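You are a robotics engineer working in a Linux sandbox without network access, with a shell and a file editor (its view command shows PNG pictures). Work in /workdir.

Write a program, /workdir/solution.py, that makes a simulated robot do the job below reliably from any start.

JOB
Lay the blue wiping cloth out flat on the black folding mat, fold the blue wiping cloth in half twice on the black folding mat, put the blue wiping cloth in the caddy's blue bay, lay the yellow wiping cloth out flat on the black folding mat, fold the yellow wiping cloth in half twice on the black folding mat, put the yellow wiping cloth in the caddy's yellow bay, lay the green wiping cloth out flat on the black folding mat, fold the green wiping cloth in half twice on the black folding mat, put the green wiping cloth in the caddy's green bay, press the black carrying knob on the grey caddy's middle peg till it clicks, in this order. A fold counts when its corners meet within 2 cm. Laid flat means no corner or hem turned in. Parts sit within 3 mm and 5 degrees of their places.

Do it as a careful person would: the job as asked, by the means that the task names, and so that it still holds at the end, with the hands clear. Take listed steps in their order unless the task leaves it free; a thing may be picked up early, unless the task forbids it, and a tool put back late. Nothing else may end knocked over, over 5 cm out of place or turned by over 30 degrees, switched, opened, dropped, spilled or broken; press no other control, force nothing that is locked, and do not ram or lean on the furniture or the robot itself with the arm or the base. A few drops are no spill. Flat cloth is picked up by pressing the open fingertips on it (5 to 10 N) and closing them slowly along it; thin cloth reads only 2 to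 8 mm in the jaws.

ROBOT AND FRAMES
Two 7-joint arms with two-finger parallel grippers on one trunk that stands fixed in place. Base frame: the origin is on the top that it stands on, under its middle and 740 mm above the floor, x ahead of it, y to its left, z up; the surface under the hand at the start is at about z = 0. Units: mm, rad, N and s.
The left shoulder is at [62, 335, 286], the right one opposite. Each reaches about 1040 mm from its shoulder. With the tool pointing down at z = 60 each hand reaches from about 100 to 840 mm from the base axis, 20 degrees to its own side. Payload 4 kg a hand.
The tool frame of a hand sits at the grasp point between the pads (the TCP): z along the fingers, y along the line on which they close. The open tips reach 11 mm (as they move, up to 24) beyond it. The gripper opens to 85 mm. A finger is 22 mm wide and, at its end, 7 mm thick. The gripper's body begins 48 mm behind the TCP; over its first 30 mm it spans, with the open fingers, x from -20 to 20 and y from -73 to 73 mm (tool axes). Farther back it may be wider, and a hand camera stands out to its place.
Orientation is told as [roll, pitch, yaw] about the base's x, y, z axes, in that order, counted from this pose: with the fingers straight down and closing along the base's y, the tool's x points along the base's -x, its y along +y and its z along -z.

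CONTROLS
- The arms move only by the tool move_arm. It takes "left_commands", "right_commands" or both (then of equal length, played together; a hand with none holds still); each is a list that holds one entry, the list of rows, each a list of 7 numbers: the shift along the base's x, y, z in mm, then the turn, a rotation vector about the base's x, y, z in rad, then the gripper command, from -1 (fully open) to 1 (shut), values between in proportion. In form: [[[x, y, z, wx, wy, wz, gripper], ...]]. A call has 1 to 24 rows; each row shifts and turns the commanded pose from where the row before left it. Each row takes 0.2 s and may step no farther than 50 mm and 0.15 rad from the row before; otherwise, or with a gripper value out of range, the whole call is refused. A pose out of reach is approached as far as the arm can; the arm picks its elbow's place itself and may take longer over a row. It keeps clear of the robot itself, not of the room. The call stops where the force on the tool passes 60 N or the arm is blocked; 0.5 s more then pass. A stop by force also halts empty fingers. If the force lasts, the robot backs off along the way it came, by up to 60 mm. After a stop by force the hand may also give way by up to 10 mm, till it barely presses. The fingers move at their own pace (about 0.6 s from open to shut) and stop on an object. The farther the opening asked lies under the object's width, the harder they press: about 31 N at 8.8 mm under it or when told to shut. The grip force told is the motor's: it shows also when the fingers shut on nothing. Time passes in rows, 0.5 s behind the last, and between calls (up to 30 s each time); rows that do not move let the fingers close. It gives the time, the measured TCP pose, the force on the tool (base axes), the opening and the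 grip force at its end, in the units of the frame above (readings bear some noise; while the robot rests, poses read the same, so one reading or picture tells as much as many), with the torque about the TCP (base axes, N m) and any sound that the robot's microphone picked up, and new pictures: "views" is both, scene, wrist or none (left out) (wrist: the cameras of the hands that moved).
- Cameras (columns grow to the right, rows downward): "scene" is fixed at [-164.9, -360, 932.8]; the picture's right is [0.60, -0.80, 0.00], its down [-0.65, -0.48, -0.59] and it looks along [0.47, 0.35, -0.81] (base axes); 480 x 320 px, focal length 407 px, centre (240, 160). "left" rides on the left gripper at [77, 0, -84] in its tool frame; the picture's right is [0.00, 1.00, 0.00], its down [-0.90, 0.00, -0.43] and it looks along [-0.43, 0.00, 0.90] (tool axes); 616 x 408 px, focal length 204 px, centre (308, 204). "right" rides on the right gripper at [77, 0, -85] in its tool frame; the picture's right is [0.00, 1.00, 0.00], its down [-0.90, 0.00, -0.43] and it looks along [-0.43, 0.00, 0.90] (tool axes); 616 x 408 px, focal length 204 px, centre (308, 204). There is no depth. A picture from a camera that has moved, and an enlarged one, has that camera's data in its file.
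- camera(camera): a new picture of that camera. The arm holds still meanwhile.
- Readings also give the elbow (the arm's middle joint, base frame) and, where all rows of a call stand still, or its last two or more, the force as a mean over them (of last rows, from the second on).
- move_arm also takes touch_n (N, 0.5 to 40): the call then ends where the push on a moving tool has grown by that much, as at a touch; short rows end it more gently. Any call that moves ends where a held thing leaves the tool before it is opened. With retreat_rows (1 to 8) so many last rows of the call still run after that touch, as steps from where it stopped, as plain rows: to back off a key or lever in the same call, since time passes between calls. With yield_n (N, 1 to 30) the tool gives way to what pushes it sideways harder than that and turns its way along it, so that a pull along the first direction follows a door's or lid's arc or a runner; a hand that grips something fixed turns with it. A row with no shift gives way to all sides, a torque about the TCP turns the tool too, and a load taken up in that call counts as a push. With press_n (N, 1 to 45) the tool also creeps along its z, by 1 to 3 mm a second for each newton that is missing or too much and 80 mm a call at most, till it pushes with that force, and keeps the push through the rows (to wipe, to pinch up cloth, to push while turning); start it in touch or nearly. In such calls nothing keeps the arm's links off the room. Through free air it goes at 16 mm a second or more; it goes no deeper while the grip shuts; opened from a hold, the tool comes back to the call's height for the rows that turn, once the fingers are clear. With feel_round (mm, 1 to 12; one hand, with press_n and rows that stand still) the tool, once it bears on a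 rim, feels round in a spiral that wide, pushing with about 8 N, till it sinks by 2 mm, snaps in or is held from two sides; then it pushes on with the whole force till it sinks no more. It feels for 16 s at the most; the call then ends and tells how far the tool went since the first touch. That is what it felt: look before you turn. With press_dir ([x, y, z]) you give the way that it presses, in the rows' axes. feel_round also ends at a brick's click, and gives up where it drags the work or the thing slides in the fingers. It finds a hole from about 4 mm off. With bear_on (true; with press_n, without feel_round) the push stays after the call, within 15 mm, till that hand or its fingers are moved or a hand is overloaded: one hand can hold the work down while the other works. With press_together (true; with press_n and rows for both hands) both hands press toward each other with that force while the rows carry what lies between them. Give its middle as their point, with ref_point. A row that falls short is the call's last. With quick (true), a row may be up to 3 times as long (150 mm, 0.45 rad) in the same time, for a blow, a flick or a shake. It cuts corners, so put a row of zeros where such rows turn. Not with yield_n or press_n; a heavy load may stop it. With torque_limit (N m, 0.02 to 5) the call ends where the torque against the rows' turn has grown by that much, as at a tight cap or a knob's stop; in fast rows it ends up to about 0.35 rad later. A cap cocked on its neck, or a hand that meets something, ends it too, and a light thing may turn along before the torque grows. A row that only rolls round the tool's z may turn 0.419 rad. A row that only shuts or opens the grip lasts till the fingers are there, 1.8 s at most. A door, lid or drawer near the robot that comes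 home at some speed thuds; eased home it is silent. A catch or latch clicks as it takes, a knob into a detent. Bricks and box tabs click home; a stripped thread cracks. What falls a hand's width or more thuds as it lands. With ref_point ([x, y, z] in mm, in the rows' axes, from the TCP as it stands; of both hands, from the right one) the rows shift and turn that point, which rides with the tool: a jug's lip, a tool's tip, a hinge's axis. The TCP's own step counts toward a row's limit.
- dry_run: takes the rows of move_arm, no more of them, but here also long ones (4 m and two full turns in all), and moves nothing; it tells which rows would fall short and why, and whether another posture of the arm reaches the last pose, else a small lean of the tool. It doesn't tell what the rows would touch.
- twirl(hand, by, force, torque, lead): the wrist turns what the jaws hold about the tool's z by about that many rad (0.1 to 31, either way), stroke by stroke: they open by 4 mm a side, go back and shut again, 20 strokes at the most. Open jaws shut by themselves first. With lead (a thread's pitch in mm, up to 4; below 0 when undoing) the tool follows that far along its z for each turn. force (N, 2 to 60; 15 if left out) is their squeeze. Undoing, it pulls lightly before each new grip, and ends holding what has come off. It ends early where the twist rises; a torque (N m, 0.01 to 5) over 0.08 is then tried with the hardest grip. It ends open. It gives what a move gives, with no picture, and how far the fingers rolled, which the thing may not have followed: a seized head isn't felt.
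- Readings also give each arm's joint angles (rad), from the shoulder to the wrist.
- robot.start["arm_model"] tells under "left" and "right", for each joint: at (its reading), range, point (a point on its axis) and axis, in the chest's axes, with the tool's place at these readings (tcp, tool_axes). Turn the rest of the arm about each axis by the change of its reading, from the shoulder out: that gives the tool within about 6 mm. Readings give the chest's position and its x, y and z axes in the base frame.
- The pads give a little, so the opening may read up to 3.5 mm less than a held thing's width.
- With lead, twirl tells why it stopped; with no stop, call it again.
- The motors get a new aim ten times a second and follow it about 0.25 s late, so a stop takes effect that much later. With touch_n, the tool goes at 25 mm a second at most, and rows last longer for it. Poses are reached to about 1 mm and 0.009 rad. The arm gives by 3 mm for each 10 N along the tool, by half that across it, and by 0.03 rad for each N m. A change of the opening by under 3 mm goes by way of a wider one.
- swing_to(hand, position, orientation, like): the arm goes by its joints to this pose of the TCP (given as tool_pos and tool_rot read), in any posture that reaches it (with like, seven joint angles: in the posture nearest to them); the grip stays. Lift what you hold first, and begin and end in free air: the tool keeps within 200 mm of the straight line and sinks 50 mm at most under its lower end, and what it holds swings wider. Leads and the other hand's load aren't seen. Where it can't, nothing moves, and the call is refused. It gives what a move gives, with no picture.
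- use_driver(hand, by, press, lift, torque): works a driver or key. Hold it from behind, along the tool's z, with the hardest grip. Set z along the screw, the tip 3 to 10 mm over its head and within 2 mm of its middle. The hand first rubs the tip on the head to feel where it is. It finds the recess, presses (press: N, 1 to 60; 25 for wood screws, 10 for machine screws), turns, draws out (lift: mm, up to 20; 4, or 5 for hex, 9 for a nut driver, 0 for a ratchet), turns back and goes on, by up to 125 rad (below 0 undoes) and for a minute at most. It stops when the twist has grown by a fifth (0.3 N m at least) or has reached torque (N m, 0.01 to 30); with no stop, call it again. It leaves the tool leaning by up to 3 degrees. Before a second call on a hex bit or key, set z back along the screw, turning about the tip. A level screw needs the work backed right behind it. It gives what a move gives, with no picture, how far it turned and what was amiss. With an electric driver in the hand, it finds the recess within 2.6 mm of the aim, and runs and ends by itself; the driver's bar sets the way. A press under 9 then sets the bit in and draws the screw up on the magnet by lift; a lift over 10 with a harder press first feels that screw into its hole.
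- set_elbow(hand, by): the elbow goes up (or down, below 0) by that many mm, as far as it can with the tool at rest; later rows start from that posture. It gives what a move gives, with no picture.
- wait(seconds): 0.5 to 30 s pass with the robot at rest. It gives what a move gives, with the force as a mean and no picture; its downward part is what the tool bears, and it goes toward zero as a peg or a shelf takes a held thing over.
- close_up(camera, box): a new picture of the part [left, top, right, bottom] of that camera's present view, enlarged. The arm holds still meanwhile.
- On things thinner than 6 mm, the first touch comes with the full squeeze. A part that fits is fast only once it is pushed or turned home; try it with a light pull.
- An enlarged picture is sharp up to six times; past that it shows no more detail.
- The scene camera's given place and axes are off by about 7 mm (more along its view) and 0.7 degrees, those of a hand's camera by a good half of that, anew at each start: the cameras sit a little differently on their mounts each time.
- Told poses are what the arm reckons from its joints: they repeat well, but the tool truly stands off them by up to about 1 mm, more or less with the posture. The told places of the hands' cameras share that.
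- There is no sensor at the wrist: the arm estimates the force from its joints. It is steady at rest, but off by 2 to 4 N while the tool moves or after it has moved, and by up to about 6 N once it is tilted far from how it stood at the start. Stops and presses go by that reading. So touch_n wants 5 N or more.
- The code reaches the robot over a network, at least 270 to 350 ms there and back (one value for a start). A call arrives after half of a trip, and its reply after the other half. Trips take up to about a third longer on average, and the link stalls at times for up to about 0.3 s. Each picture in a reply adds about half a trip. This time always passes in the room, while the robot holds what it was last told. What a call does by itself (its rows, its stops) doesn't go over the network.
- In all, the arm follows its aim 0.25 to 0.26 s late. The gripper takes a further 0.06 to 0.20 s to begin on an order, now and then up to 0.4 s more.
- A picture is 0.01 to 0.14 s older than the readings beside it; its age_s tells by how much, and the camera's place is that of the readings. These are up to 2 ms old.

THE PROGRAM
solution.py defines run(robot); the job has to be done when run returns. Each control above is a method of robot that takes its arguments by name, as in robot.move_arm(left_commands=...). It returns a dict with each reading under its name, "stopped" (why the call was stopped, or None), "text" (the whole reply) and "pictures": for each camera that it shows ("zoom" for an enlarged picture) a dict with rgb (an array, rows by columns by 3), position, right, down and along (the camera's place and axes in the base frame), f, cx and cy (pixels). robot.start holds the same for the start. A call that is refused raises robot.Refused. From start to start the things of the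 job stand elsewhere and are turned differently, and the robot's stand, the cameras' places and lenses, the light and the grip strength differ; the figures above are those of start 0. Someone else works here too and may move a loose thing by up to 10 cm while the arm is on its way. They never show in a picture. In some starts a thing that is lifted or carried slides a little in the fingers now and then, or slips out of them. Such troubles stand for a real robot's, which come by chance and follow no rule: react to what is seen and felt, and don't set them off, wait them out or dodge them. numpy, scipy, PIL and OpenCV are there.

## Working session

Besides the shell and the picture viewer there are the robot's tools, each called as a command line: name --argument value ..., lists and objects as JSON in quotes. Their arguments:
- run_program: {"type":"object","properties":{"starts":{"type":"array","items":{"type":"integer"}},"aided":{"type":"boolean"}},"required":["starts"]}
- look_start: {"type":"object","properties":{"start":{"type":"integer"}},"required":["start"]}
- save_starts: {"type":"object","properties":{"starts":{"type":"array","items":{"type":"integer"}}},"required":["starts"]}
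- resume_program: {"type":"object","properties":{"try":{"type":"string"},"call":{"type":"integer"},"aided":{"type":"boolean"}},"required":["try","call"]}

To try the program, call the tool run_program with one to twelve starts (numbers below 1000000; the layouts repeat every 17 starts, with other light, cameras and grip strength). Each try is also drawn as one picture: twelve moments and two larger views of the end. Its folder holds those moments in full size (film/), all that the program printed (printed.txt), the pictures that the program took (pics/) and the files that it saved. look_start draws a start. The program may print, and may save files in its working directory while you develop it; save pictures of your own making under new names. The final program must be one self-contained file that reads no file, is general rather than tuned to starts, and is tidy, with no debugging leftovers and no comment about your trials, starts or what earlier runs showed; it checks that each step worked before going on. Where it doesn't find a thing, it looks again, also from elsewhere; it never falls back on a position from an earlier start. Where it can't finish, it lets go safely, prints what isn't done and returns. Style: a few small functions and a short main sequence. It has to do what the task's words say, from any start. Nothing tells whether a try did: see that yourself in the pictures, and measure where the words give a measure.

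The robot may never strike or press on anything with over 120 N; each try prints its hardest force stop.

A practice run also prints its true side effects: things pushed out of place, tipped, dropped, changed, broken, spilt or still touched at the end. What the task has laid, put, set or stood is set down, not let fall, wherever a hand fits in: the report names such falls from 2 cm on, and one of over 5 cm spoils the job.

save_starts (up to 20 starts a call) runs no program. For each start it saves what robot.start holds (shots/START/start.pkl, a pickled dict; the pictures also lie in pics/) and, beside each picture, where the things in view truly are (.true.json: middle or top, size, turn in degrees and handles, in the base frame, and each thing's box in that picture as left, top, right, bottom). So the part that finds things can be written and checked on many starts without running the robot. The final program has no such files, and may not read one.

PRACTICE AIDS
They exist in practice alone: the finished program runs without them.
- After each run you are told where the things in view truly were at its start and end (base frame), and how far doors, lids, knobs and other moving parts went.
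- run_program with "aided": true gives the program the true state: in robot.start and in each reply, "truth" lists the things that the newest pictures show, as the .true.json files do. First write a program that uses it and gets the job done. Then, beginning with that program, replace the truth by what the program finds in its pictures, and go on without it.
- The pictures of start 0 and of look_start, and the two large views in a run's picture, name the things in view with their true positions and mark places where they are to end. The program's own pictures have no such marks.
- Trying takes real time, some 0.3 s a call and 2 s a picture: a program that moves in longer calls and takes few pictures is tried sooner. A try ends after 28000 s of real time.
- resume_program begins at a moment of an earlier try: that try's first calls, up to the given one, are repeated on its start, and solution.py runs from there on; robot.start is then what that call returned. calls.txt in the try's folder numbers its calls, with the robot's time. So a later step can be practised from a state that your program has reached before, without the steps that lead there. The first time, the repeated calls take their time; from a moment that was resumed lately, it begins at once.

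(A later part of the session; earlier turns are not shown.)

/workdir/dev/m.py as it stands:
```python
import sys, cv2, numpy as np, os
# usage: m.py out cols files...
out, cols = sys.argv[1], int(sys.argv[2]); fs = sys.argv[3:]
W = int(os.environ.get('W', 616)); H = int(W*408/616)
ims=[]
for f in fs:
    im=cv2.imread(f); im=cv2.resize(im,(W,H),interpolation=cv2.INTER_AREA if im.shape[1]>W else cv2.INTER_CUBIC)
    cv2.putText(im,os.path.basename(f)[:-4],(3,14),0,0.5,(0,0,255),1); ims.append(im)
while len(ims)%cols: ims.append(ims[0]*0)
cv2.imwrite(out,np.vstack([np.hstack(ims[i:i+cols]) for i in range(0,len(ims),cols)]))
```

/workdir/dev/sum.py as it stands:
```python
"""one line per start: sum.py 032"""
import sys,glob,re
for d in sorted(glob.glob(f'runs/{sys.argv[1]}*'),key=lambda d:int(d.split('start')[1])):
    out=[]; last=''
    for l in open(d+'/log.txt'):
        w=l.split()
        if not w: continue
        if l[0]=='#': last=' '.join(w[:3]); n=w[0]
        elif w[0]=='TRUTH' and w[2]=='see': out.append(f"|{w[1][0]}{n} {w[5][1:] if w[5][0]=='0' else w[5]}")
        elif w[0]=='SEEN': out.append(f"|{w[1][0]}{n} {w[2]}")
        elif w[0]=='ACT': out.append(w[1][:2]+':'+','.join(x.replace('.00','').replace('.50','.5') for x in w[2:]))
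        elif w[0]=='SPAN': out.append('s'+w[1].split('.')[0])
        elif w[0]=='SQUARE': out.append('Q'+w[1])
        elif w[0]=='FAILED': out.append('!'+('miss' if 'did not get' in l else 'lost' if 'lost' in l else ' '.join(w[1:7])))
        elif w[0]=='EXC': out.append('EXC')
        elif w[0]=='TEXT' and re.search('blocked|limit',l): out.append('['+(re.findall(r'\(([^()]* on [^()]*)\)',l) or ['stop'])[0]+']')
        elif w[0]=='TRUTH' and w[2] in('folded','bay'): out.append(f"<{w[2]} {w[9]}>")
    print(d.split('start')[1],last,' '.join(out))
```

run_program --starts '[91,88,87,90,95,97,82,93,89,92,94,84]'

```text
start 91: the program ran to its end; ended at 1057 s after 407 calls; force stops 2, the hardest at 60 N; side effects: none; picture: runs/105_start91/film.png
truly, at the start (base frame, mm): blue wiping cloth middle [374.0, -57.0, 20.0], its own corners [[415.0, 31.0, 3.0], [406.0, -72.0, 3.0], [375.0, -175.0, 3.0], [318.0, -11.0, 22.0]], 32% lying open; black folding mat top [360.0, -95.0, 2.0], turned -90.0 degrees; caddy's blue bay top [278.0, 165.0, 4.0], turned -90.0 degrees; yellow wiping cloth middle [275.0, -389.0, 15.0], its own corners [[225.0, -398.0, 25.0], [237.0, -458.0, 1.0], [407.0, -368.0, 4.0], [226.0, -275.0, 5.0]], 43% lying open; caddy's yellow bay top [278.0, 330.0, 4.0], turned -90.0 degrees; green wiping cloth middle [492.0, -421.0, 14.0], its own corners [[391.0, -338.0, 1.0], [535.0, -395.0, 1.0], [592.0, -435.0, 1.0], [520.0, -530.0, 7.0]], 40% lying open; caddy's green bay top [443.0, 165.0, 4.0], turned -90.0 degrees; black carrying knob middle [474.0, 357.0, 29.0], turned -14.0 degrees; grey caddy middle [360.0, 248.0, 27.0], turned -90.0 degrees; glove box middle [670.0, 140.0, 30.0], turned -93.0 degrees; hand paste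 tin middle [670.0, -260.0, 30.0], turned -90.0 degrees; hairnet box middle [670.0, -460.0, 35.0], turned -87.0 degrees; swab box middle [670.0, -70.0, 23.0], turned -91.0 degrees
truly, at the end (base frame, mm): blue wiping cloth middle [282.0, 175.0, 8.0], its own corners [[336.0, 231.0, 5.0], [331.0, 216.0, 20.0], [345.0, 228.0, 10.0], [336.0, 230.0, 5.0]], 26% lying open; black folding mat top [360.0, -95.0, 2.0], turned -90.0 degrees; caddy's blue bay top [278.0, 165.0, 4.0], turned -90.0 degrees; yellow wiping cloth middle [362.0, -27.0, 15.0], its own corners [[306.0, -32.0, 6.0], [354.0, -6.0, 7.0], [390.0, -144.0, 10.0], [312.0, -55.0, 21.0]], 25% lying open; caddy's yellow bay top [278.0, 330.0, 4.0], turned -90.0 degrees; green wiping cloth middle [349.0, -251.0, 14.0], its own corners [[382.0, -121.0, 30.0], [288.0, -168.0, 3.0], [246.0, -338.0, 5.0], [373.0, -288.0, 8.0]], 37% lying open; caddy's green bay top [443.0, 165.0, 4.0], turned -90.0 degrees; black carrying knob middle [474.0, 357.0, 29.0], turned -14.0 degrees; grey caddy middle [360.0, 248.0, 27.0], turned -90.0 degrees; swab box middle [670.0, -70.0, 23.0], turned -91.0 degrees; hand paste tin middle [670.0, -260.0, 30.0], turned -90.0 degrees; glove box middle [670.0, 140.0, 30.0], turned -93.0 degrees; hairnet box middle [670.0, -460.0, 35.0], turned -87.0 degrees
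Stopped: a move was stopped: stopped in row 16 (left hand): the force on the tool passed its limit at 60 N (the readings are from after the stop); the commanded pose is now the measured one. Not done: folding and stowing the yellow cloth, folding and stowing the green cloth, pressing the knob on.

start 88: the program ran to its end; ended at 1903 s after 690 calls; force stops 0; side effects: none; picture: runs/105_start88/film.png
truly, at the start (base frame, mm): blue wiping cloth middle [322.0, -119.0, 16.0], its own corners [[384.0, -26.0, 3.0], [365.0, -140.0, 3.0], [355.0, -238.0, 11.0], [269.0, -97.0, 3.0]], 41% lying open; black folding mat top [360.0, -95.0, 2.0], turned -90.0 degrees; caddy's blue bay top [278.0, 165.0, 4.0], turned -90.0 degrees; yellow wiping cloth middle [280.0, -384.0, 17.0], its own corners [[225.0, -385.0, 19.0], [236.0, -473.0, 1.0], [383.0, -318.0, 1.0], [223.0, -278.0, 1.0]], 41% lying open; caddy's yellow bay top [278.0, 330.0, 4.0], turned -90.0 degrees; green wiping cloth middle [486.0, -381.0, 21.0], its own corners [[454.0, -296.0, 1.0], [549.0, -347.0, 1.0], [562.0, -431.0, 1.0], [461.0, -483.0, 9.0]], 29% lying open; caddy's green bay top [443.0, 165.0, 4.0], turned -90.0 degrees; black carrying knob middle [442.0, 233.0, 29.0], turned 84.0 degrees; glove box middle [670.0, 140.0, 30.0], turned -93.0 degrees; swab box middle [670.0, -70.0, 23.0], turned -91.0 degrees; grey caddy middle [360.0, 248.0, 27.0], turned -90.0 degrees; hand paste tin middle [670.0, -260.0, 30.0], turned -90.0 degrees
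truly, at the end (base frame, mm): blue wiping cloth middle [274.0, 172.0, 8.0], its own corners [[339.0, 229.0, 5.0], [328.0, 223.0, 13.0], [329.0, 228.0, 13.0], [332.0, 230.0, 5.0]], 27% lying open; black folding mat top [360.0, -95.0, 2.0], turned -90.0 degrees; caddy's blue bay top [277.0, 165.0, 4.0], turned -90.0 degrees; yellow wiping cloth middle [276.0, 343.0, 7.0], its own corners [[336.0, 400.0, 5.0], [331.0, 402.0, 6.0], [326.0, 399.0, 17.0], [333.0, 400.0, 5.0]], 27% lying open; caddy's yellow bay top [277.0, 330.0, 4.0], turned -90.0 degrees; green wiping cloth middle [432.0, 164.0, 7.0], its own corners [[376.0, 227.0, 7.0], [374.0, 222.0, 5.0], [381.0, 220.0, 9.0], [380.0, 221.0, 7.0]], 26% lying open; caddy's green bay top [442.0, 165.0, 4.0], turned -90.0 degrees; black carrying knob middle [359.0, 248.0, 63.0], turned 85.0 degrees; hairnet box middle [670.0, -460.0, 35.0], turned -87.0 degrees; grey caddy middle [359.0, 248.0, 27.0], turned -90.0 degrees; hand paste tin middle [670.0, -260.0, 30.0], turned -90.0 degrees; glove box middle [670.0, 140.0, 30.0], turned -93.0 degrees

start 87: the program ran to its end; ended at 1776 s after 624 calls; force stops 0; side effects: none; picture: runs/105_start87/film.png
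truly, at the start (base frame, mm): blue wiping cloth middle [280.0, -46.0, 16.0], its own corners [[321.0, 49.0, 3.0], [348.0, -71.0, 3.0], [271.0, -175.0, 3.0], [228.0, -1.0, 3.0]], 44% lying open; black folding mat top [310.0, -95.0, 2.0], turned -90.0 degrees; caddy's blue bay top [228.0, 165.0, 4.0], turned -90.0 degrees; yellow wiping cloth middle [206.0, -341.0, 14.0], its own corners [[164.0, -367.0, 1.0], [208.0, -448.0, 1.0], [286.0, -234.0, 3.0], [117.0, -258.0, 1.0]], 42% lying open; caddy's yellow bay top [228.0, 330.0, 4.0], turned -90.0 degrees; green wiping cloth middle [438.0, -369.0, 21.0], its own corners [[358.0, -324.0, 1.0], [479.0, -340.0, 1.0], [525.0, -390.0, 1.0], [451.0, -471.0, 9.0]], 28% lying open; caddy's green bay top [393.0, 165.0, 4.0], turned -90.0 degrees; black carrying knob middle [403.0, 284.0, 29.0], turned 61.0 degrees; hairnet box middle [620.0, -460.0, 35.0], turned -87.0 degrees; swab box middle [620.0, -70.0, 23.0], turned -91.0 degrees; hand paste tin middle [620.0, -260.0, 30.0], turned -90.0 degrees; grey caddy middle [310.0, 248.0, 27.0], turned -90.0 degrees; glove box middle [620.0, 140.0, 30.0], turned -93.0 degrees
truly, at the end (base frame, mm): blue wiping cloth middle [228.0, 178.0, 7.0], its own corners [[283.0, 237.0, 8.0], [285.0, 235.0, 8.0], [288.0, 234.0, 5.0], [284.0, 235.0, 5.0]], 27% lying open; black folding mat top [310.0, -95.0, 2.0], turned -90.0 degrees; caddy's blue bay top [228.0, 165.0, 4.0], turned -90.0 degrees; yellow wiping cloth middle [227.0, 342.0, 7.0], its own corners [[288.0, 396.0, 5.0], [280.0, 399.0, 5.0], [280.0, 399.0, 8.0], [283.0, 400.0, 5.0]], 27% lying open; caddy's yellow bay top [228.0, 330.0, 4.0], turned -90.0 degrees; green wiping cloth middle [390.0, 160.0, 7.0], its own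 corners [[330.0, 220.0, 5.0], [331.0, 220.0, 8.0], [341.0, 220.0, 13.0], [337.0, 206.0, 13.0]], 26% lying open; caddy's green bay top [393.0, 165.0, 4.0], turned -90.0 degrees; black carrying knob middle [310.0, 248.0, 63.0], turned 61.0 degrees; hairnet box middle [620.0, -460.0, 35.0], turned -87.0 degrees; hand paste tin middle [620.0, -260.0, 30.0], turned -90.0 degrees; grey caddy middle [310.0, 248.0, 27.0], turned -90.0 degrees; swab box middle [620.0, -70.0, 23.0], turned -91.0 degrees; glove box middle [620.0, 140.0, 30.0], turned -93.0 degrees

start 90: the program ran to its end; ended at 1529 s after 561 calls; force stops 0; side effects: none; picture: runs/105_start90/film.png
truly, at the start (base frame, mm): blue wiping cloth middle [339.0, -49.0, 17.0], its own corners [[345.0, 41.0, 3.0], [382.0, -77.0, 3.0], [373.0, -162.0, 11.0], [297.0, -19.0, 4.0]], 42% lying open; black folding mat top [360.0, -95.0, 2.0], turned -90.0 degrees; caddy's blue bay top [278.0, 165.0, 4.0], turned -90.0 degrees; yellow wiping cloth middle [246.0, -372.0, 23.0], its own corners [[181.0, -368.0, 5.0], [192.0, -438.0, 6.0], [364.0, -379.0, 1.0], [238.0, -269.0, 1.0]], 33% lying open; caddy's yellow bay top [278.0, 330.0, 4.0], turned -90.0 degrees; green wiping cloth middle [506.0, -396.0, 17.0], its own corners [[432.0, -331.0, 23.0], [527.0, -343.0, 1.0], [599.0, -369.0, 1.0], [562.0, -504.0, 7.0]], 36% lying open; caddy's green bay top [443.0, 165.0, 4.0], turned -90.0 degrees; black carrying knob middle [405.0, 313.0, 29.0], turned -152.0 degrees; glove box middle [670.0, 140.0, 30.0], turned -93.0 degrees; grey caddy middle [360.0, 248.0, 27.0], turned -90.0 degrees; swab box middle [670.0, -70.0, 23.0], turned -91.0 degrees; hand paste tin middle [670.0, -260.0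, 30.0], turned -90.0 degrees; hairnet box middle [670.0, -460.0, 35.0], turned -87.0 degrees
truly, at the end (base frame, mm): blue wiping cloth middle [279.0, 164.0, 7.0], its own corners [[330.0, 221.0, 5.0], [323.0, 224.0, 15.0], [341.0, 223.0, 11.0], [336.0, 224.0, 5.0]], 28% lying open; black folding mat top [360.0, -95.0, 2.0], turned -90.0 degrees; caddy's blue bay top [278.0, 165.0, 4.0], turned -90.0 degrees; yellow wiping cloth middle [283.0, 339.0, 7.0], its own corners [[342.0, 395.0, 6.0], [334.0, 397.0, 7.0], [340.0, 397.0, 5.0], [341.0, 396.0, 5.0]], 27% lying open; caddy's yellow bay top [278.0, 330.0, 4.0], turned -90.0 degrees; green wiping cloth middle [438.0, 167.0, 6.0], its own corners [[381.0, 229.0, 5.0], [380.0, 221.0, 5.0], [378.0, 223.0, 8.0], [383.0, 225.0, 6.0]], 27% lying open; caddy's green bay top [443.0, 165.0, 4.0], turned -90.0 degrees; black carrying knob middle [360.0, 248.0, 63.0], turned -152.0 degrees; hairnet box middle [670.0, -460.0, 35.0], turned -87.0 degrees; grey caddy middle [360.0, 248.0, 27.0], turned -90.0 degrees; hand paste tin middle [670.0, -260.0, 30.0], turned -90.0 degrees; glove box middle [670.0, 140.0, 30.0], turned -93.0 degrees

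start 95: the program ran to its end; ended at 1124 s after 392 calls; force stops 0; side effects: none; picture: runs/105_start95/film.png
truly, at the start (base frame, mm): blue wiping cloth middle [326.0, -63.0, 16.0], its own corners [[389.0, 8.0, 3.0], [378.0, -103.0, 3.0], [307.0, -188.0, 3.0], [291.0, -23.0, 5.0]], 41% lying open; black folding mat top [360.0, -95.0, 2.0], turned -90.0 degrees; caddy's blue bay top [278.0, 165.0, 4.0], turned -90.0 degrees; yellow wiping cloth middle [253.0, -357.0, 15.0], its own corners [[184.0, -376.0, 25.0], [223.0, -452.0, 1.0], [373.0, -290.0, 2.0], [204.0, -260.0, 1.0]], 42% lying open; caddy's yellow bay top [278.0, 330.0, 4.0], turned -90.0 degrees; green wiping cloth middle [505.0, -365.0, 17.0], its own corners [[393.0, -302.0, 1.0], [545.0, -318.0, 1.0], [592.0, -353.0, 1.0], [546.0, -483.0, 1.0]], 39% lying open; caddy's green bay top [443.0, 165.0, 4.0], turned -90.0 degrees; black carrying knob middle [480.0, 354.0, 29.0], turned 91.0 degrees; hairnet box middle [670.0, -460.0, 35.0], turned -87.0 degrees; hand paste tin middle [670.0, -260.0, 30.0], turned -90.0 degrees; grey caddy middle [360.0, 248.0, 27.0], turned -90.0 degrees; glove box middle [670.0, 140.0, 30.0], turned -93.0 degrees; swab box middle [670.0, -70.0, 23.0], turned -91.0 degrees
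truly, at the end (base frame, mm): blue wiping cloth middle [283.0, 171.0, 7.0], its own corners [[341.0, 229.0, 5.0], [332.0, 228.0, 23.0], [344.0, 228.0, 11.0], [344.0, 227.0, 5.0]], 27% lying open; black folding mat top [360.0, -95.0, 2.0], turned -90.0 degrees; caddy's blue bay top [278.0, 165.0, 4.0], turned -90.0 degrees; yellow wiping cloth middle [274.0, 338.0, 7.0], its own corners [[330.0, 390.0, 16.0], [332.0, 396.0, 5.0], [335.0, 395.0, 5.0], [332.0, 388.0, 15.0]], 28% lying open; caddy's yellow bay top [278.0, 330.0, 4.0], turned -90.0 degrees; green wiping cloth middle [442.0, 163.0, 7.0], its own corners [[387.0, 226.0, 6.0], [387.0, 223.0, 5.0], [385.0, 218.0, 10.0], [389.0, 220.0, 7.0]], 26% lying open; caddy's green bay top [443.0, 165.0, 4.0], turned -90.0 degrees; black carrying knob middle [360.0, 248.0, 63.0], turned 91.0 degrees; hairnet box middle [670.0, -460.0, 35.0], turned -87.0 degrees; grey caddy middle [360.0, 248.0, 27.0], turned -90.0 degrees; hand paste tin middle [670.0, -260.0, 30.0], turned -90.0 degrees; glove box middle [670.0, 140.0, 30.0], turned -93.0 degrees

start 97: the program ran to its end; ended at 1766 s after 648 calls; force stops 0; side effects: none; picture: runs/105_start97/film.png
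truly, at the start (base frame, mm): blue wiping cloth middle [322.0, -119.0, 16.0], its own corners [[384.0, -26.0, 3.0], [365.0, -140.0, 3.0], [355.0, -238.0, 11.0], [269.0, -97.0, 3.0]], 41% lying open; black folding mat top [360.0, -95.0, 2.0], turned -90.0 degrees; caddy's blue bay top [278.0, 165.0, 4.0], turned -90.0 degrees; yellow wiping cloth middle [283.0, -373.0, 12.0], its own corners [[241.0, -398.0, 8.0], [246.0, -473.0, 1.0], [379.0, -304.0, 1.0], [217.0, -260.0, 4.0]], 47% lying open; caddy's yellow bay top [278.0, 330.0, 4.0], turned -90.0 degrees; green wiping cloth middle [507.0, -407.0, 16.0], its own corners [[395.0, -330.0, 1.0], [545.0, -373.0, 1.0], [611.0, -416.0, 1.0], [503.0, -520.0, 6.0]], 39% lying open; caddy's green bay top [443.0, 165.0, 4.0], turned -90.0 degrees; black carrying knob middle [417.0, 306.0, 29.0], turned 75.0 degrees; grey caddy middle [360.0, 248.0, 27.0], turned -90.0 degrees; hairnet box middle [670.0, -460.0, 35.0], turned -87.0 degrees; glove box middle [670.0, 140.0, 30.0], turned -93.0 degrees; hand paste tin middle [670.0, -260.0, 30.0], turned -90.0 degrees; swab box middle [670.0, -70.0, 23.0], turned -91.0 degrees
truly, at the end (base frame, mm): blue wiping cloth middle [280.0, 170.0, 8.0], its own corners [[337.0, 225.0, 10.0], [330.0, 229.0, 5.0], [335.0, 230.0, 5.0], [344.0, 223.0, 10.0]], 26% lying open; black folding mat top [360.0, -95.0, 2.0], turned -90.0 degrees; caddy's blue bay top [278.0, 165.0, 4.0], turned -90.0 degrees; yellow wiping cloth middle [274.0, 342.0, 8.0], its own corners [[320.0, 401.0, 9.0], [334.0, 397.0, 7.0], [335.0, 398.0, 5.0], [322.0, 402.0, 11.0]], 27% lying open; caddy's yellow bay top [278.0, 330.0, 4.0], turned -90.0 degrees; green wiping cloth middle [435.0, 164.0, 7.0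], its own corners [[382.0, 224.0, 5.0], [377.0, 221.0, 5.0], [380.0, 219.0, 14.0], [381.0, 220.0, 13.0]], 27% lying open; caddy's green bay top [443.0, 165.0, 4.0], turned -90.0 degrees; black carrying knob middle [360.0, 248.0, 63.0], turned 76.0 degrees; hairnet box middle [670.0, -460.0, 35.0], turned -87.0 degrees; grey caddy middle [360.0, 248.0, 27.0], turned -90.0 degrees; hand paste tin middle [670.0, -260.0, 30.0], turned -90.0 degrees; glove box middle [670.0, 140.0, 30.0], turned -93.0 degrees

start 82: the program ran to its end; ended at 997 s after 361 calls; force stops 0; side effects: none; picture: runs/105_start82/film.png
truly, at the start (base frame, mm): blue wiping cloth middle [319.0, -78.0, 17.0], its own corners [[386.0, 1.0, 3.0], [354.0, -95.0, 3.0], [305.0, -214.0, 31.0], [276.0, -33.0, 3.0]], 40% lying open; black folding mat top [310.0, -95.0, 2.0], turned -90.0 degrees; caddy's blue bay top [228.0, 165.0, 4.0], turned -90.0 degrees; yellow wiping cloth middle [195.0, -398.0, 15.0], its own corners [[142.0, -400.0, 20.0], [166.0, -466.0, 1.0], [321.0, -356.0, 1.0], [161.0, -288.0, 2.0]], 39% lying open; caddy's yellow bay top [228.0, 330.0, 4.0], turned -90.0 degrees; green wiping cloth middle [449.0, -397.0, 16.0], its own corners [[330.0, -329.0, 1.0], [484.0, -328.0, 1.0], [545.0, -393.0, 1.0], [457.0, -519.0, 7.0]], 41% lying open; caddy's green bay top [393.0, 165.0, 4.0], turned -90.0 degrees; black carrying knob middle [490.0, 304.0, 26.0], turned -108.0 degrees; glove box middle [620.0, 140.0, 30.0], turned -93.0 degrees; swab box middle [620.0, -70.0, 23.0], turned -91.0 degrees; hairnet box middle [620.0, -460.0, 35.0], turned -87.0 degrees; grey caddy middle [310.0, 248.0, 27.0], turned -90.0 degrees; hand paste tin middle [620.0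, -260.0, 30.0], turned -90.0 degrees
truly, at the end (base frame, mm): blue wiping cloth middle [222.0, 167.0, 7.0], its own corners [[278.0, 219.0, 11.0], [279.0, 216.0, 9.0], [286.0, 227.0, 6.0], [280.0, 227.0, 5.0]], 28% lying open; black folding mat top [310.0, -95.0, 2.0], turned -90.0 degrees; caddy's blue bay top [227.0, 165.0, 4.0], turned -90.0 degrees; yellow wiping cloth middle [226.0, 331.0, 7.0], its own corners [[286.0, 383.0, 12.0], [275.0, 385.0, 12.0], [286.0, 392.0, 7.0], [285.0, 390.0, 10.0]], 27% lying open; caddy's yellow bay top [228.0, 330.0, 4.0], turned -90.0 degrees; green wiping cloth middle [388.0, 159.0, 7.0], its own corners [[333.0, 228.0, 5.0], [329.0, 220.0, 5.0], [335.0, 211.0, 8.0], [338.0, 211.0, 8.0]], 27% lying open; caddy's green bay top [392.0, 165.0, 4.0], turned -90.0 degrees; black carrying knob middle [310.0, 248.0, 63.0], turned -108.0 degrees; hairnet box middle [620.0, -460.0, 35.0], turned -87.0 degrees; hand paste tin middle [620.0, -260.0, 30.0], turned -90.0 degrees; grey caddy middle [310.0, 248.0, 27.0], turned -90.0 degrees; swab box middle [620.0, -70.0, 23.0], turned -91.0 degrees; glove box middle [620.0, 140.0, 30.0], turned -93.0 degrees

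start 93: the program ran to its end; ended at 1040 s after 373 calls; force stops 0; side effects: none; picture: runs/105_start93/film.png
truly, at the start (base frame, mm): blue wiping cloth middle [361.0, -55.0, 16.0], its own corners [[411.0, 36.0, 3.0], [421.0, -78.0, 3.0], [356.0, -182.0, 3.0], [312.0, -21.0, 3.0]], 44% lying open; black folding mat top [360.0, -95.0, 2.0], turned -90.0 degrees; caddy's blue bay top [278.0, 165.0, 4.0], turned -90.0 degrees; yellow wiping cloth middle [262.0, -342.0, 20.0], its own corners [[208.0, -341.0, 13.0], [224.0, -433.0, 9.0], [354.0, -282.0, 1.0], [231.0, -246.0, 1.0]], 35% lying open; caddy's yellow bay top [278.0, 330.0, 4.0], turned -90.0 degrees; green wiping cloth middle [489.0, -428.0, 15.0], its own corners [[395.0, -331.0, 2.0], [531.0, -386.0, 1.0], [581.0, -450.0, 1.0], [477.0, -552.0, 5.0]], 41% lying open; caddy's green bay top [443.0, 165.0, 4.0], turned -90.0 degrees; black carrying knob middle [510.0, 385.0, 29.0], turned -56.0 degrees; grey caddy middle [360.0, 248.0, 27.0], turned -90.0 degrees; glove box middle [670.0, 140.0, 30.0], turned -93.0 degrees; hand paste tin middle [670.0, -260.0, 30.0], turned -90.0 degrees; hairnet box middle [670.0, -460.0, 35.0], turned -87.0 degrees; swab box middle [670.0, -70.0, 23.0], turned -91.0 degrees
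truly, at the end (base frame, mm): blue wiping cloth middle [276.0, 171.0, 7.0], its own corners [[332.0, 229.0, 13.0], [336.0, 227.0, 13.0], [334.0, 226.0, 11.0], [332.0, 228.0, 9.0]], 27% lying open; black folding mat top [360.0, -95.0, 2.0], turned -90.0 degrees; caddy's blue bay top [278.0, 165.0, 4.0], turned -90.0 degrees; yellow wiping cloth middle [273.0, 335.0, 7.0], its own corners [[334.0, 393.0, 10.0], [324.0, 395.0, 10.0], [329.0, 393.0, 5.0], [332.0, 392.0, 5.0]], 27% lying open; caddy's yellow bay top [278.0, 330.0, 4.0], turned -90.0 degrees; green wiping cloth middle [435.0, 165.0, 6.0], its own corners [[380.0, 228.0, 8.0], [379.0, 221.0, 5.0], [377.0, 222.0, 9.0], [379.0, 225.0, 8.0]], 28% lying open; caddy's green bay top [443.0, 165.0, 4.0], turned -90.0 degrees; black carrying knob middle [360.0, 247.0, 63.0], turned -56.0 degrees; hairnet box middle [670.0, -460.0, 35.0], turned -87.0 degrees; grey caddy middle [360.0, 247.0, 27.0], turned -90.0 degrees; hand paste tin middle [670.0, -260.0, 30.0], turned -90.0 degrees; glove box middle [670.0, 140.0, 30.0], turned -93.0 degrees

start 89: the program ran to its end; ended at 1535 s after 564 calls; force stops 0; side effects: none; picture: runs/105_start89/film.png
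truly, at the start (base frame, mm): blue wiping cloth middle [321.0, -76.0, 17.0], its own corners [[392.0, 8.0, 3.0], [364.0, -102.0, 3.0], [343.0, -204.0, 13.0], [273.0, -27.0, 3.0]], 40% lying open; black folding mat top [360.0, -95.0, 2.0], turned -90.0 degrees; caddy's blue bay top [278.0, 165.0, 4.0], turned -90.0 degrees; yellow wiping cloth middle [217.0, -337.0, 19.0], its own corners [[188.0, -364.0, 1.0], [214.0, -433.0, 18.0], [307.0, -278.0, 1.0], [160.0, -270.0, 3.0]], 32% lying open; caddy's yellow bay top [278.0, 330.0, 4.0], turned -90.0 degrees; green wiping cloth middle [513.0, -357.0, 15.0], its own corners [[385.0, -339.0, 1.0], [531.0, -296.0, 1.0], [593.0, -326.0, 1.0], [586.0, -456.0, 8.0]], 40% lying open; caddy's green bay top [443.0, 165.0, 4.0], turned -90.0 degrees; black carrying knob middle [472.0, 371.0, 29.0], turned -171.0 degrees; hand paste tin middle [670.0, -260.0, 30.0], turned -90.0 degrees; grey caddy middle [360.0, 248.0, 27.0], turned -90.0 degrees; glove box middle [670.0, 140.0, 30.0], turned -93.0 degrees; hairnet box middle [670.0, -460.0, 35.0], turned -87.0 degrees; swab box middle [670.0, -70.0, 23.0], turned -91.0 degrees
truly, at the end (base frame, mm): blue wiping cloth middle [278.0, 171.0, 8.0], its own corners [[341.0, 227.0, 5.0], [333.0, 228.0, 6.0], [334.0, 229.0, 5.0], [334.0, 228.0, 8.0]], 27% lying open; black folding mat top [360.0, -95.0, 2.0], turned -90.0 degrees; caddy's blue bay top [278.0, 165.0, 4.0], turned -90.0 degrees; yellow wiping cloth middle [274.0, 339.0, 7.0], its own corners [[334.0, 390.0, 14.0], [325.0, 390.0, 15.0], [328.0, 404.0, 8.0], [329.0, 403.0, 9.0]], 28% lying open; caddy's yellow bay top [278.0, 330.0, 4.0], turned -90.0 degrees; green wiping cloth middle [433.0, 170.0, 7.0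], its own corners [[377.0, 229.0, 5.0], [375.0, 224.0, 11.0], [378.0, 229.0, 11.0], [381.0, 229.0, 9.0]], 27% lying open; caddy's green bay top [443.0, 165.0, 4.0], turned -90.0 degrees; black carrying knob middle [360.0, 248.0, 63.0], turned -171.0 degrees; hairnet box middle [670.0, -460.0, 35.0], turned -87.0 degrees; grey caddy middle [360.0, 248.0, 27.0], turned -90.0 degrees; hand paste tin middle [670.0, -260.0, 30.0], turned -90.0 degrees; glove box middle [670.0, 140.0, 30.0], turned -93.0 degrees

start 92: the program ran to its end; ended at 2105 s after 743 calls; force stops 0; side effects: none; picture: runs/105_start92/film.png
truly, at the start (base frame, mm): blue wiping cloth middle [342.0, -68.0, 16.0], its own corners [[394.0, 14.0, 3.0], [400.0, -107.0, 4.0], [337.0, -195.0, 3.0], [310.0, -10.0, 3.0]], 41% lying open; black folding mat top [360.0, -95.0, 2.0], turned -90.0 degrees; caddy's blue bay top [278.0, 165.0, 4.0], turned -90.0 degrees; yellow wiping cloth middle [242.0, -366.0, 15.0], its own corners [[189.0, -378.0, 14.0], [237.0, -451.0, 1.0], [284.0, -270.0, 1.0], [160.0, -277.0, 1.0]], 39% lying open; caddy's yellow bay top [278.0, 330.0, 4.0], turned -90.0 degrees; green wiping cloth middle [507.0, -389.0, 16.0], its own corners [[385.0, -335.0, 3.0], [544.0, -330.0, 1.0], [587.0, -367.0, 1.0], [547.0, -503.0, 7.0]], 39% lying open; caddy's green bay top [443.0, 165.0, 4.0], turned -90.0 degrees; black carrying knob middle [475.0, 313.0, 29.0], turned -21.0 degrees; hairnet box middle [670.0, -460.0, 35.0], turned -87.0 degrees; hand paste tin middle [670.0, -260.0, 30.0], turned -90.0 degrees; glove box middle [670.0, 140.0, 30.0], turned -93.0 degrees; swab box middle [670.0, -70.0, 23.0], turned -91.0 degrees; grey caddy middle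 [360.0, 248.0, 27.0], turned -90.0 degrees
truly, at the end (base frame, mm): blue wiping cloth middle [280.0, 166.0, 9.0], its own corners [[289.0, 227.0, 6.0], [317.0, 217.0, 5.0], [347.0, 216.0, 5.0], [338.0, 216.0, 17.0]], 26% lying open; black folding mat top [360.0, -95.0, 2.0], turned -90.0 degrees; caddy's blue bay top [278.0, 165.0, 4.0], turned -90.0 degrees; yellow wiping cloth middle [360.0, -86.0, 3.0], its own corners [[236.0, -209.0, 3.0], [479.0, -206.0, 3.0], [480.0, 39.0, 3.0], [250.0, 26.0, 3.0]], 98% lying open; caddy's yellow bay top [278.0, 330.0, 4.0], turned -90.0 degrees; green wiping cloth middle [507.0, -389.0, 16.0], its own corners [[385.0, -335.0, 3.0], [544.0, -330.0, 1.0], [587.0, -367.0, 1.0], [547.0, -503.0, 7.0]], 39% lying open; caddy's green bay top [443.0, 165.0, 4.0], turned -90.0 degrees; black carrying knob middle [475.0, 313.0, 29.0], turned -21.0 degrees; grey caddy middle [360.0, 248.0, 27.0], turned -90.0 degrees; glove box middle [670.0, 140.0, 30.0], turned -93.0 degrees; swab box middle [670.0, -70.0, 23.0], turned -91.0 degrees

start 94: the program ran to its end; ended at 1050 s after 376 calls; force stops 0; side effects: none; picture: runs/105_start94/film.png
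truly, at the start (base frame, mm): blue wiping cloth middle [348.0, -61.0, 18.0], its own corners [[416.0, 16.0, 3.0], [400.0, -90.0, 3.0], [339.0, -179.0, 9.0], [314.0, -16.0, 3.0]], 39% lying open; black folding mat top [360.0, -95.0, 2.0], turned -90.0 degrees; caddy's blue bay top [278.0, 165.0, 4.0], turned -90.0 degrees; yellow wiping cloth middle [266.0, -385.0, 14.0], its own corners [[183.0, -419.0, 16.0], [220.0, -466.0, 1.0], [388.0, -343.0, 1.0], [211.0, -273.0, 1.0]], 42% lying open; caddy's yellow bay top [278.0, 330.0, 4.0], turned -90.0 degrees; green wiping cloth middle [461.0, -359.0, 18.0], its own corners [[383.0, -287.0, 31.0], [505.0, -300.0, 1.0], [546.0, -341.0, 1.0], [501.0, -475.0, 5.0]], 34% lying open; caddy's green bay top [443.0, 165.0, 4.0], turned -90.0 degrees; black carrying knob middle [424.0, 351.0, 29.0], turned 86.0 degrees; glove box middle [670.0, 140.0, 30.0], turned -93.0 degrees; grey caddy middle [360.0, 248.0, 27.0], turned -90.0 degrees; hand paste tin middle [670.0, -260.0, 30.0], turned -90.0 degrees; swab box middle [670.0, -70.0, 23.0], turned -91.0 degrees; hairnet box middle [670.0, -460.0, 35.0], turned -87.0 degrees
truly, at the end (base frame, mm): blue wiping cloth middle [280.0, 174.0, 6.0], its own corners [[336.0, 233.0, 8.0], [339.0, 230.0, 6.0], [340.0, 230.0, 5.0], [335.0, 232.0, 5.0]], 27% lying open; black folding mat top [360.0, -95.0, 2.0], turned -90.0 degrees; caddy's blue bay top [278.0, 165.0, 4.0], turned -90.0 degrees; yellow wiping cloth middle [278.0, 345.0, 7.0], its own corners [[336.0, 400.0, 6.0], [332.0, 405.0, 5.0], [331.0, 410.0, 10.0], [331.0, 400.0, 5.0]], 27% lying open; caddy's yellow bay top [278.0, 330.0, 4.0], turned -90.0 degrees; green wiping cloth middle [435.0, 168.0, 7.0], its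 own corners [[380.0, 229.0, 6.0], [380.0, 225.0, 6.0], [378.0, 226.0, 12.0], [380.0, 228.0, 7.0]], 27% lying open; caddy's green bay top [443.0, 165.0, 4.0], turned -90.0 degrees; black carrying knob middle [360.0, 248.0, 63.0], turned 86.0 degrees; hairnet box middle [670.0, -460.0, 35.0], turned -87.0 degrees; grey caddy middle [360.0, 248.0, 27.0], turned -90.0 degrees; hand paste tin middle [670.0, -260.0, 30.0], turned -90.0 degrees; glove box middle [670.0, 140.0, 30.0], turned -93.0 degrees

start 84: the program ran to its end; ended at 2131 s after 875 calls; force stops 0; side effects: none; picture: runs/105_start84/film.png
truly, at the start (base frame, mm): blue wiping cloth middle [382.0, -69.0, 17.0], its own corners [[461.0, -6.0, 3.0], [442.0, -111.0, 3.0], [359.0, -199.0, 3.0], [341.0, -18.0, 3.0]], 43% lying open; black folding mat top [360.0, -95.0, 2.0], turned -90.0 degrees; caddy's blue bay top [278.0, 165.0, 4.0], turned -90.0 degrees; yellow wiping cloth middle [256.0, -346.0, 16.0], its own corners [[209.0, -352.0, 18.0], [220.0, -447.0, 1.0], [360.0, -290.0, 1.0], [189.0, -246.0, 3.0]], 41% lying open; caddy's yellow bay top [278.0, 330.0, 4.0], turned -90.0 degrees; green wiping cloth middle [494.0, -443.0, 16.0], its own corners [[365.0, -417.0, 2.0], [513.0, -388.0, 1.0], [582.0, -390.0, 1.0], [530.0, -519.0, 1.0]], 38% lying open; caddy's green bay top [443.0, 165.0, 4.0], turned -90.0 degrees; black carrying knob middle [377.0, 332.0, 29.0], turned 37.0 degrees; grey caddy middle [360.0, 248.0, 27.0], turned -90.0 degrees; glove box middle [670.0, 140.0, 30.0], turned -93.0 degrees; swab box middle [670.0, -70.0, 23.0], turned -91.0 degrees; hairnet box middle [670.0, -460.0, 35.0], turned -87.0 degrees; hand paste tin middle [670.0,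 -260.0, 30.0], turned -90.0 degrees
truly, at the end (base frame, mm): blue wiping cloth middle [376.0, -71.0, 5.0], its own corners [[481.0, -200.0, 4.0], [269.0, -165.0, 14.0], [269.0, 58.0, 12.0], [479.0, 40.0, 3.0]], 91% lying open; black folding mat top [360.0, -95.0, 2.0], turned -90.0 degrees; caddy's blue bay top [278.0, 165.0, 4.0], turned -90.0 degrees; yellow wiping cloth middle [256.0, -346.0, 16.0], its own corners [[209.0, -352.0, 18.0], [220.0, -447.0, 1.0], [360.0, -290.0, 1.0], [189.0, -246.0, 3.0]], 41% lying open; caddy's yellow bay top [278.0, 330.0, 4.0], turned -90.0 degrees; green wiping cloth middle [494.0, -443.0, 16.0], its own corners [[365.0, -417.0, 2.0], [513.0, -388.0, 1.0], [582.0, -390.0, 1.0], [530.0, -519.0, 1.0]], 38% lying open; caddy's green bay top [443.0, 165.0, 4.0], turned -90.0 degrees; black carrying knob middle [377.0, 332.0, 29.0], turned 37.0 degrees; grey caddy middle [360.0, 248.0, 27.0], turned -90.0 degrees; glove box middle [670.0, 140.0, 30.0], turned -93.0 degrees; swab box middle [670.0, -70.0, 23.0], turned -91.0 degrees
```

```bash
cd /workdir; cat dev/s.sh; cat dev/lib.py; for d in runs/105_start*; do echo -n "$d: "; grep "ACT\|FAILED\|EXC" $d/log.txt | sed 's/ *ACT //; s/ *FAILED \(.\{0,44\}\).*/[\1]/; s/smooth./s/; s/lift/L/; s/draw/D/' | tr '\n' ' '; echo; done
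```

```text
#!/bin/bash
cd /workdir; python3 dev/sum.py $1 | sed -E 's/\|([byg])#([0-9]+) /|/g; s/sm:([01])/s\1/g; s/<folded 2[0-9][0-9]> //g; s/a fold of the [a-z]+ cloth/uneven/g'
import glob,sys,pickle,numpy as np,cv2,re
src=''.join(open(f).read() for f in sorted(glob.glob('/workdir/src/[a-z]_*.py')))
exec(src)
def dbg(*a): pass
def tag(*a): pass
def tr(*a): pass
def pics(pattern,tagre):
    for d in sorted(glob.glob('/workdir/runs/'+pattern+'*')):
        try: rec=pickle.load(open(d+'/log.pkl','rb'))
        except Exception: continue
        T={}
        for n,t,r in rec:
            T.update({x['name']:x for x in r.get('truth') or []})
            if r['pictures'] and re.search(tagre,t):
                p=dict(r['pictures']['zoom']); im=cv2.imread(f'{d}/c{n:03d}_{t}.jpg')
                if im is None: continue
                p['rgb']=im[:,:,::-1]
                for k in ('position','right','down','along'): p[k]=np.array(p[k],float)
                yield d.split('/')[-1],n,t,p,dict(T),r
def corners_of(T,colour): return np.array(next(v for k,v in T.items() if k.startswith(colour))['own_corners'],float)
def sheet(ims,cols,name='v/a.png'):
    h,w=ims[0].shape[:2]; ims=list(ims)+[np.zeros_like(ims[0])]*(-len(ims)%cols)
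    cv2.imwrite('/workdir/'+name,np.vstack([np.hstack(ims[i:i+cols]) for i in range(0,len(ims),cols)]))
def proj(p,P):
    r=P-p['position']; return np.c_[r@p['right'],r@p['down']]/(r@p['along'])[:,None]*p['f']+(p['cx'],p['cy'])
runs/105_start82: L L s0 fold 2 stow y D L s1 spread 7 0.06 s1 fold 2 stow y D L s0 fold 2 stow x 
runs/105_start84: L L L top 0 12 1 s0 under 0 10 0 s0 L s0 top 3 13 1 s1 under 3 10 1 s1 L top 3 12 1 s0 s1 under 3 11 1 s1 L [the blue cloth would not lie flat] top 0 19 1 s0 under 0 12 0 s0 L top 0 12 1 s0 under 0 12 0 s0 L top 3 13 1 s1 under 3 10 1 s1 L top 3 13 1 s1 under 3 9 1 s1 L [the blue cloth would not lie flat] top 3 12 1 s0 s1 under 3 9 1 s1 L top 3 12 1 s1 under 3 9 1 s1 L top 3 13 1 s1 under 3 9 1 s1 L top 3 12 1 s0 s1 under 3 8 1 [the blue cloth would not lie flat] s1 top 3 10 1 s1 under 3 9 1 s1 L top 3 14 1 s1 under 3 11 1 s1 L top 2 15 1 s0 under 2 11 1 s0 L top 2 15 1 s0 under 2 12 1 s0 [the blue cloth would not lie flat] top 2 14 1 s0 under 2 11 1 s0 L top 2 15 1 L 
runs/105_start87: L L L L top 2 12 1 s0 fold 2 stow y [the fingers did not get the fold] stow y D L L s1 fold 2 stow y [the yellow cloth does not lie folded in its ] D D L [the fingers did not get the cloth] D D L L L s1 s0 fold 2 stow y D L L L s1 fold 2 stow x 
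runs/105_start88: L L [a hand lost its hold or was stopped on the w] L L L [the fingers did not get the cloth] L [a hand lost its hold or was stopped on the w] free D L L L L L L s0 fold 2 stow y D L s0 spread 6 0.10 s0 fold 2 [a fold of the yellow cloth is uneven] L s0 fold 2 [a fold of the yellow cloth is uneven] L L L [a hand lost its hold or was stopped on the w] L s0 fold 2 stow y D L L s1 fold 2 stow x [the fingers did not get the fold] stow x 
runs/105_start89: L [a hand lost its hold or was stopped on the w] L L [a hand lost its hold or was stopped on the w] L s1 fold 2 stow y [a hand lost its hold or was stopped on the w] [a fold of the blue cloth is uneven] D L L L s0 L s0 s1 fold 2 stow y D L L s1 fold 2 stow y D L s1 s0 fold 2 stow x 
runs/105_start90: L L L top 1 18 1 top 2 14 1 s0 s1 s0 L s1 fold 2 [a fold of the blue cloth is uneven] L L L L L s1 under 3 5 0 s1 top 3 10 0 fold 2 stow y D L L s1 fold 2 stow y D L s1 fold 2 stow x 
runs/105_start91: L L s0 s1 fold 2 stow y D clear 2 [387,-62] [462,-309] [a hand lost its hold or was stopped on the w] clear 2 [360,-38] [376,-352] [a hand lost its hold or was stopped on the w] clear 2 [335,-38] [412,-214] clear 2 [356,-135] [350,-449] [a move was stopped: stopped in row 9 (left h] clear 2 [360,-9] [403,-324] [a hand lost its hold or was stopped on the w] clear 2 [365,2] [370,-353] [a hand lost its hold or was stopped on the w] clear 2 [356,24] [381,-330] [a hand lost its hold or was stopped on the w] clear 2 [350,26] [349,-337] clear 2 [377,-96] [356,-441] [a hand lost its hold or was stopped on the w] clear 1 [361,28] [309,-108] L clear 2 [294,-167] [454,-269] [a move was stopped: stopped in row 22 (right] clear 2 [314,-102] [430,-343] [a hand lost its hold or was stopped on the w] clear 2 [357,-9] [338,-304]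 [a hand lost its hold or was stopped on the w] clear 2 [333,37] [343,-128] clear 2 [351,-163] [533,-408] [a move was stopped: stopped in row 13 (right] clear 2 [363,-45] [337,-216] 
runs/105_start92: L s1 s0 top 1 0 0 s1 under 1 1 0 L s0 fold 2 stow y [a hand lost its hold or was stopped on the w] [a fold of the blue cloth is uneven] D D L L L L L s1 spread 5 0.04 top 1 9 1 s0 s1 L L s1 s0 L L s1 s0 [the blue cloth would not lie flat] fold 2 [a fold of the blue cloth is uneven] D L L L L L L L L s1 s0 fold 2 stow y [the fingers did not get the fold] stow y D L s0 
runs/105_start93: L L L s0 fold 2 stow y D L s0 s1 fold 2 stow y D L s1 s0 fold 2 stow x 
runs/105_start94: L L L s0 fold 2 stow y D s0 s1 fold 2 stow y D L L s1 s0 fold 2 stow x 
runs/105_start95: L L top 3 19 1 s1 fold 2 stow y D L s0 s1 fold 2 stow y D L top 2 18 1 s0 fold 2 stow x [the fingers did not get the fold] stow x [the fingers did not get the fold] stow x 
runs/105_start97: L L L [the fingers did not get the cloth] L [the fingers did not get the cloth] free L L L L s0 s1 s0 fold 2 stow y D [the fingers did not get the cloth] D [the fingers did not get the cloth] free L L L L L L L L L s1 fold 2 stow y D L s0 s1 spread 5 0.04 s0 s1 under 1 0 0 s0 fold 2 stow x 
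```

```bash
cd /workdir && L=runs/105_start91/log.txt; awk '/ACT clear/{c++} c==1||c==3||c==4' $L | grep -v "TEXT.*commanded\|swing" | sed 's/ e\[[-0-9,]*\]//g' | cut -c1-200 | head -70; W=300 python3 dev/m.py v/a.png 4 $(ls runs/105_start91/c*_yellow_see.jpg | awk 'NR==1||NR%2==0' | head -12)
```

```text
   ACT clear 2 [387,-62] [462,-309]
#152 [627] t=416.2 move_  r=[462,-310,114] y-2.6 F[-2,-1,0] o=44.6/0.1
#154 [633] t=424.1 move_  l=[386,-49,174] y3.1 F[1,0,1] o=44.9/0.1
#155 [634] t=425.4 move_  l=[388,-61,114] y3.1 F[0,0,1] o=44.9/0.1
#156 [636] t=427.0 move_  l=[387,-62,27] y3.1 F[0,0,1] o=44.9/0.1 r=[462,-310,27] y-2.6 F[-1,0,0] o=44.6/0.1
#157 [645] t=430.0 move_  l=[386,-63,28] y-3.1 F[0,0,7] o=1.7/40.1 r=[462,-310,26] y-2.6 F[-3,0,5] o=3.6/7.4
   PINCHED [3.6,1.7] [7,40]
#158 [663] t=435.6 move_  l=[361,-2,57] y3.1 F[-1,-23,13] o=3.3/39.7 r=[360,-342,259] y-2.7 F[0,21,-14] o=3.3/39.3
#159 [673] t=438.2 move_  l=[363,-5,63] y3.1 F[0,-25,21] o=3.6/39.7 r=[358,-339,362] y-2.7 F[0,24,-22] o=2.3/40.2
   LOST [2.3,3.6] [40,40]
   FAILED a hand lost its hold or was stopped on the way
#160 [683] t=440.8 move_  l=[362,14,46] y-3.1 F[0,-1,1] o=2.0/40.2 r=[360,-351,104] y-2.7 F[-1,2,1] o=2.0/40.0
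#161 [693] t=444.2 move_  l=[360,15,45] y-3.1 F[0,-2,0] o=2.0/40.0 r=[360,-352,43] y-2.7 F[0,2,0] o=2.0/39.8
#162 [701] t=447.0 move_  l=[360,16,144] y-3.1 F[1,0,0] o=44.6/0.0 r=[361,-353,144] y-2.7 F[-3,0,0] o=43.9/0.0
#163 [702] t=448.6 move_ yellow_see l=[420,201,224] y-2.7 F[1,-1,0] o=44.6/0.0
#164 [703] t=450.4 move_ yellow_see r=[344,-92,330] y-2.7 F[-1,-1,0] o=43.9/0.0
#165 [703] t=450.4 close yellow_see 
#166 [704] t=452.2 move_  r=[364,-210,330] y-2.7 F[-2,0,1] o=43.9/0.1
#167 [705] t=452.2 close  
   ACT clear 2 [335,-38] [412,-214]
#182 [765] t=486.2 move_  r=[412,-215,114] y2.4 F[0,0,0] o=43.6/0.0
#183 [766] t=487.6 move_  l=[334,46,174] y-3.1 F[1,1,0] o=44.6/0.0
#184 [768] t=489.8 move_  l=[336,-36,115] y-3.1 F[0,0,1] o=44.6/0.1
#185 [771] t=491.4 move_  l=[334,-38,28] y3.1 F[0,1,3] o=44.6/0.1 r=[412,-214,27] y2.4 F[-1,0,0] o=43.6/0.1
#186 [783] t=494.9 move_  l=[336,-39,31] y-3.1 F[0,0,6] o=7.9/4.6 r=[413,-213,28] y2.4 F[-1,-1,8] o=2.3/39.8
   THICK [2.3,7.9] [40,5]
#187 [792] t=497.8 move_  l=[334,-38,31] y-3.1 F[0,0,5] o=2.6/28.8 r=[412,-213,28] y2.4 F[0,-1,7] o=2.3/39.3
   PINCHED [2.3,2.6] [39,29]
#188 [812] t=503.3 move_  l=[359,16,47] y-3.1 F[0,-1,1] o=2.6/28.3 r=[359,-352,240] y2.1 F[-2,0,0] o=2.0/40.2
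#189 [825] t=506.4 move_  l=[359,16,48] y-3.1 F[0,-1,2] o=2.6/29.1 r=[359,-351,371] y2.1 F[0,3,-1] o=2.0/40.3
#190 [829] t=507.3 move_  r=[360,-354,365] y2.1 F[0,2,-1] o=2.0/39.7
#191 [850] t=512.3 move_  r=[360,-477,37] y2.1 F[-1,1,2] o=2.0/39.6
#192 [857] t=515.0 move_  l=[360,15,148] y3.1 F[0,1,0] o=44.6/0.1 r=[361,-479,139] y2.1 F[-3,0,-2] o=43.9/0.0
#193 [859] t=517.2 move_ yellow_see l=[420,199,223] y-2.7 F[0,0,0] o=44.6/0.0
#194 [861] t=520.1 move_ yellow_see r=[353,-71,330] y2.1 F[0,0,-1] o=43.9/0.0
#195 [862] t=520.1 close yellow_see 
#196 [864] t=522.8 move_  r=[359,-232,330] y2.1 F[-3,-2,-1] o=43.9/0.1
#197 [865] t=522.8 close  
   ACT clear 2 [356,-135] [350,-449]
#198 [867] t=525.2 move_  r=[349,-450,113] y1.5 F[0,0,0] o=43.9/0.2
#199 [869] t=527.7 move_  l=[356,-132,176] y3.1 F[0,0,1] o=44.6/0.1
#200 [870] t=529.7 move_  l=[354,-137,113] y-3.1 F[0,0,0] o=44.6/0.1
#201 [876] t=532.0 move_  l=[355,-134,27] y3.1 F[1,0,1] o=44.9/0.2 r=[350,-451,28] y1.5 F[0,-1,0] o=43.9/0.0
#202 [892] t=535.0 move_  l=[356,-137,29] y3.1 F[0,0,7] o=8.2/5.2 r=[350,-449,26] y1.5 F[-2,0,9] o=2.3/39.5
   THICK [2,8] [40,5]
#203 [906] t=537.8 move_  l=[356,-136,29] y3.1 F[0,0,4] o=2.0/23.1 r=[349,-448,26] y1.5 F[-1,0,5] o=2.3/39.5
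   PINCHED [2.3,2] [40,23]
#204 [931] t=543.4 move_  l=[363,-8,64] y3.1 F[0,-30,20] o=2.0/39.5 r=[356,-336,257] y1.9 F[-1,31,-21] o=2.3/39.6
#205 [946] t=546.5 move_  l=[375,-33,85] y3.1 F[0,-11,15] o=2.0/39.8 r=[357,-300,354] y1.9 F[0,9,-12] o=2.0/39.8
   FAILED a move was stopped: stopped in row 9 (left hand): the arm was blocked; the commanded pose is now the measured one
#206 [956] t=549.2 move_  l=[374,-23,75] y3.1 F[0,0,2] o=1.7/39.9 r=[358,-307,99] y1.9 F[-2,0,0] o=2.0/39.8
#207 [970] t=553.1 move_  l=[374,-21,43] y3.1 F[1,0,1] o=1.7/39.7 r=[358,-300,44] y1.9 F[-2,-1,0] o=2.0/40.0
#208 [977] t=555.9 move_  l=[374,-22,145] y3.1 F[1,0,0] o=44.9/0.1 r=[356,-300,144] y1.9 F[-2,0,0] o=43.6/0.1
#209 [979] t=558.2 move_ yellow_see l=[421,199,223] y-2.7 F[0,0,0] o=44.9/0.1
#210 [980] t=560.1 move_ yellow_see r=[353,-70,330] y1.9 F[-1,-2,0] o=43.6/0.0
#211 [981] t=560.1 close yellow_see 
#212 [983] t=562.5 move_  r=[356,-182,330] y1.9 F[-3,1,1] o=43.6/0.0
#213 [983] t=562.5 close  
```

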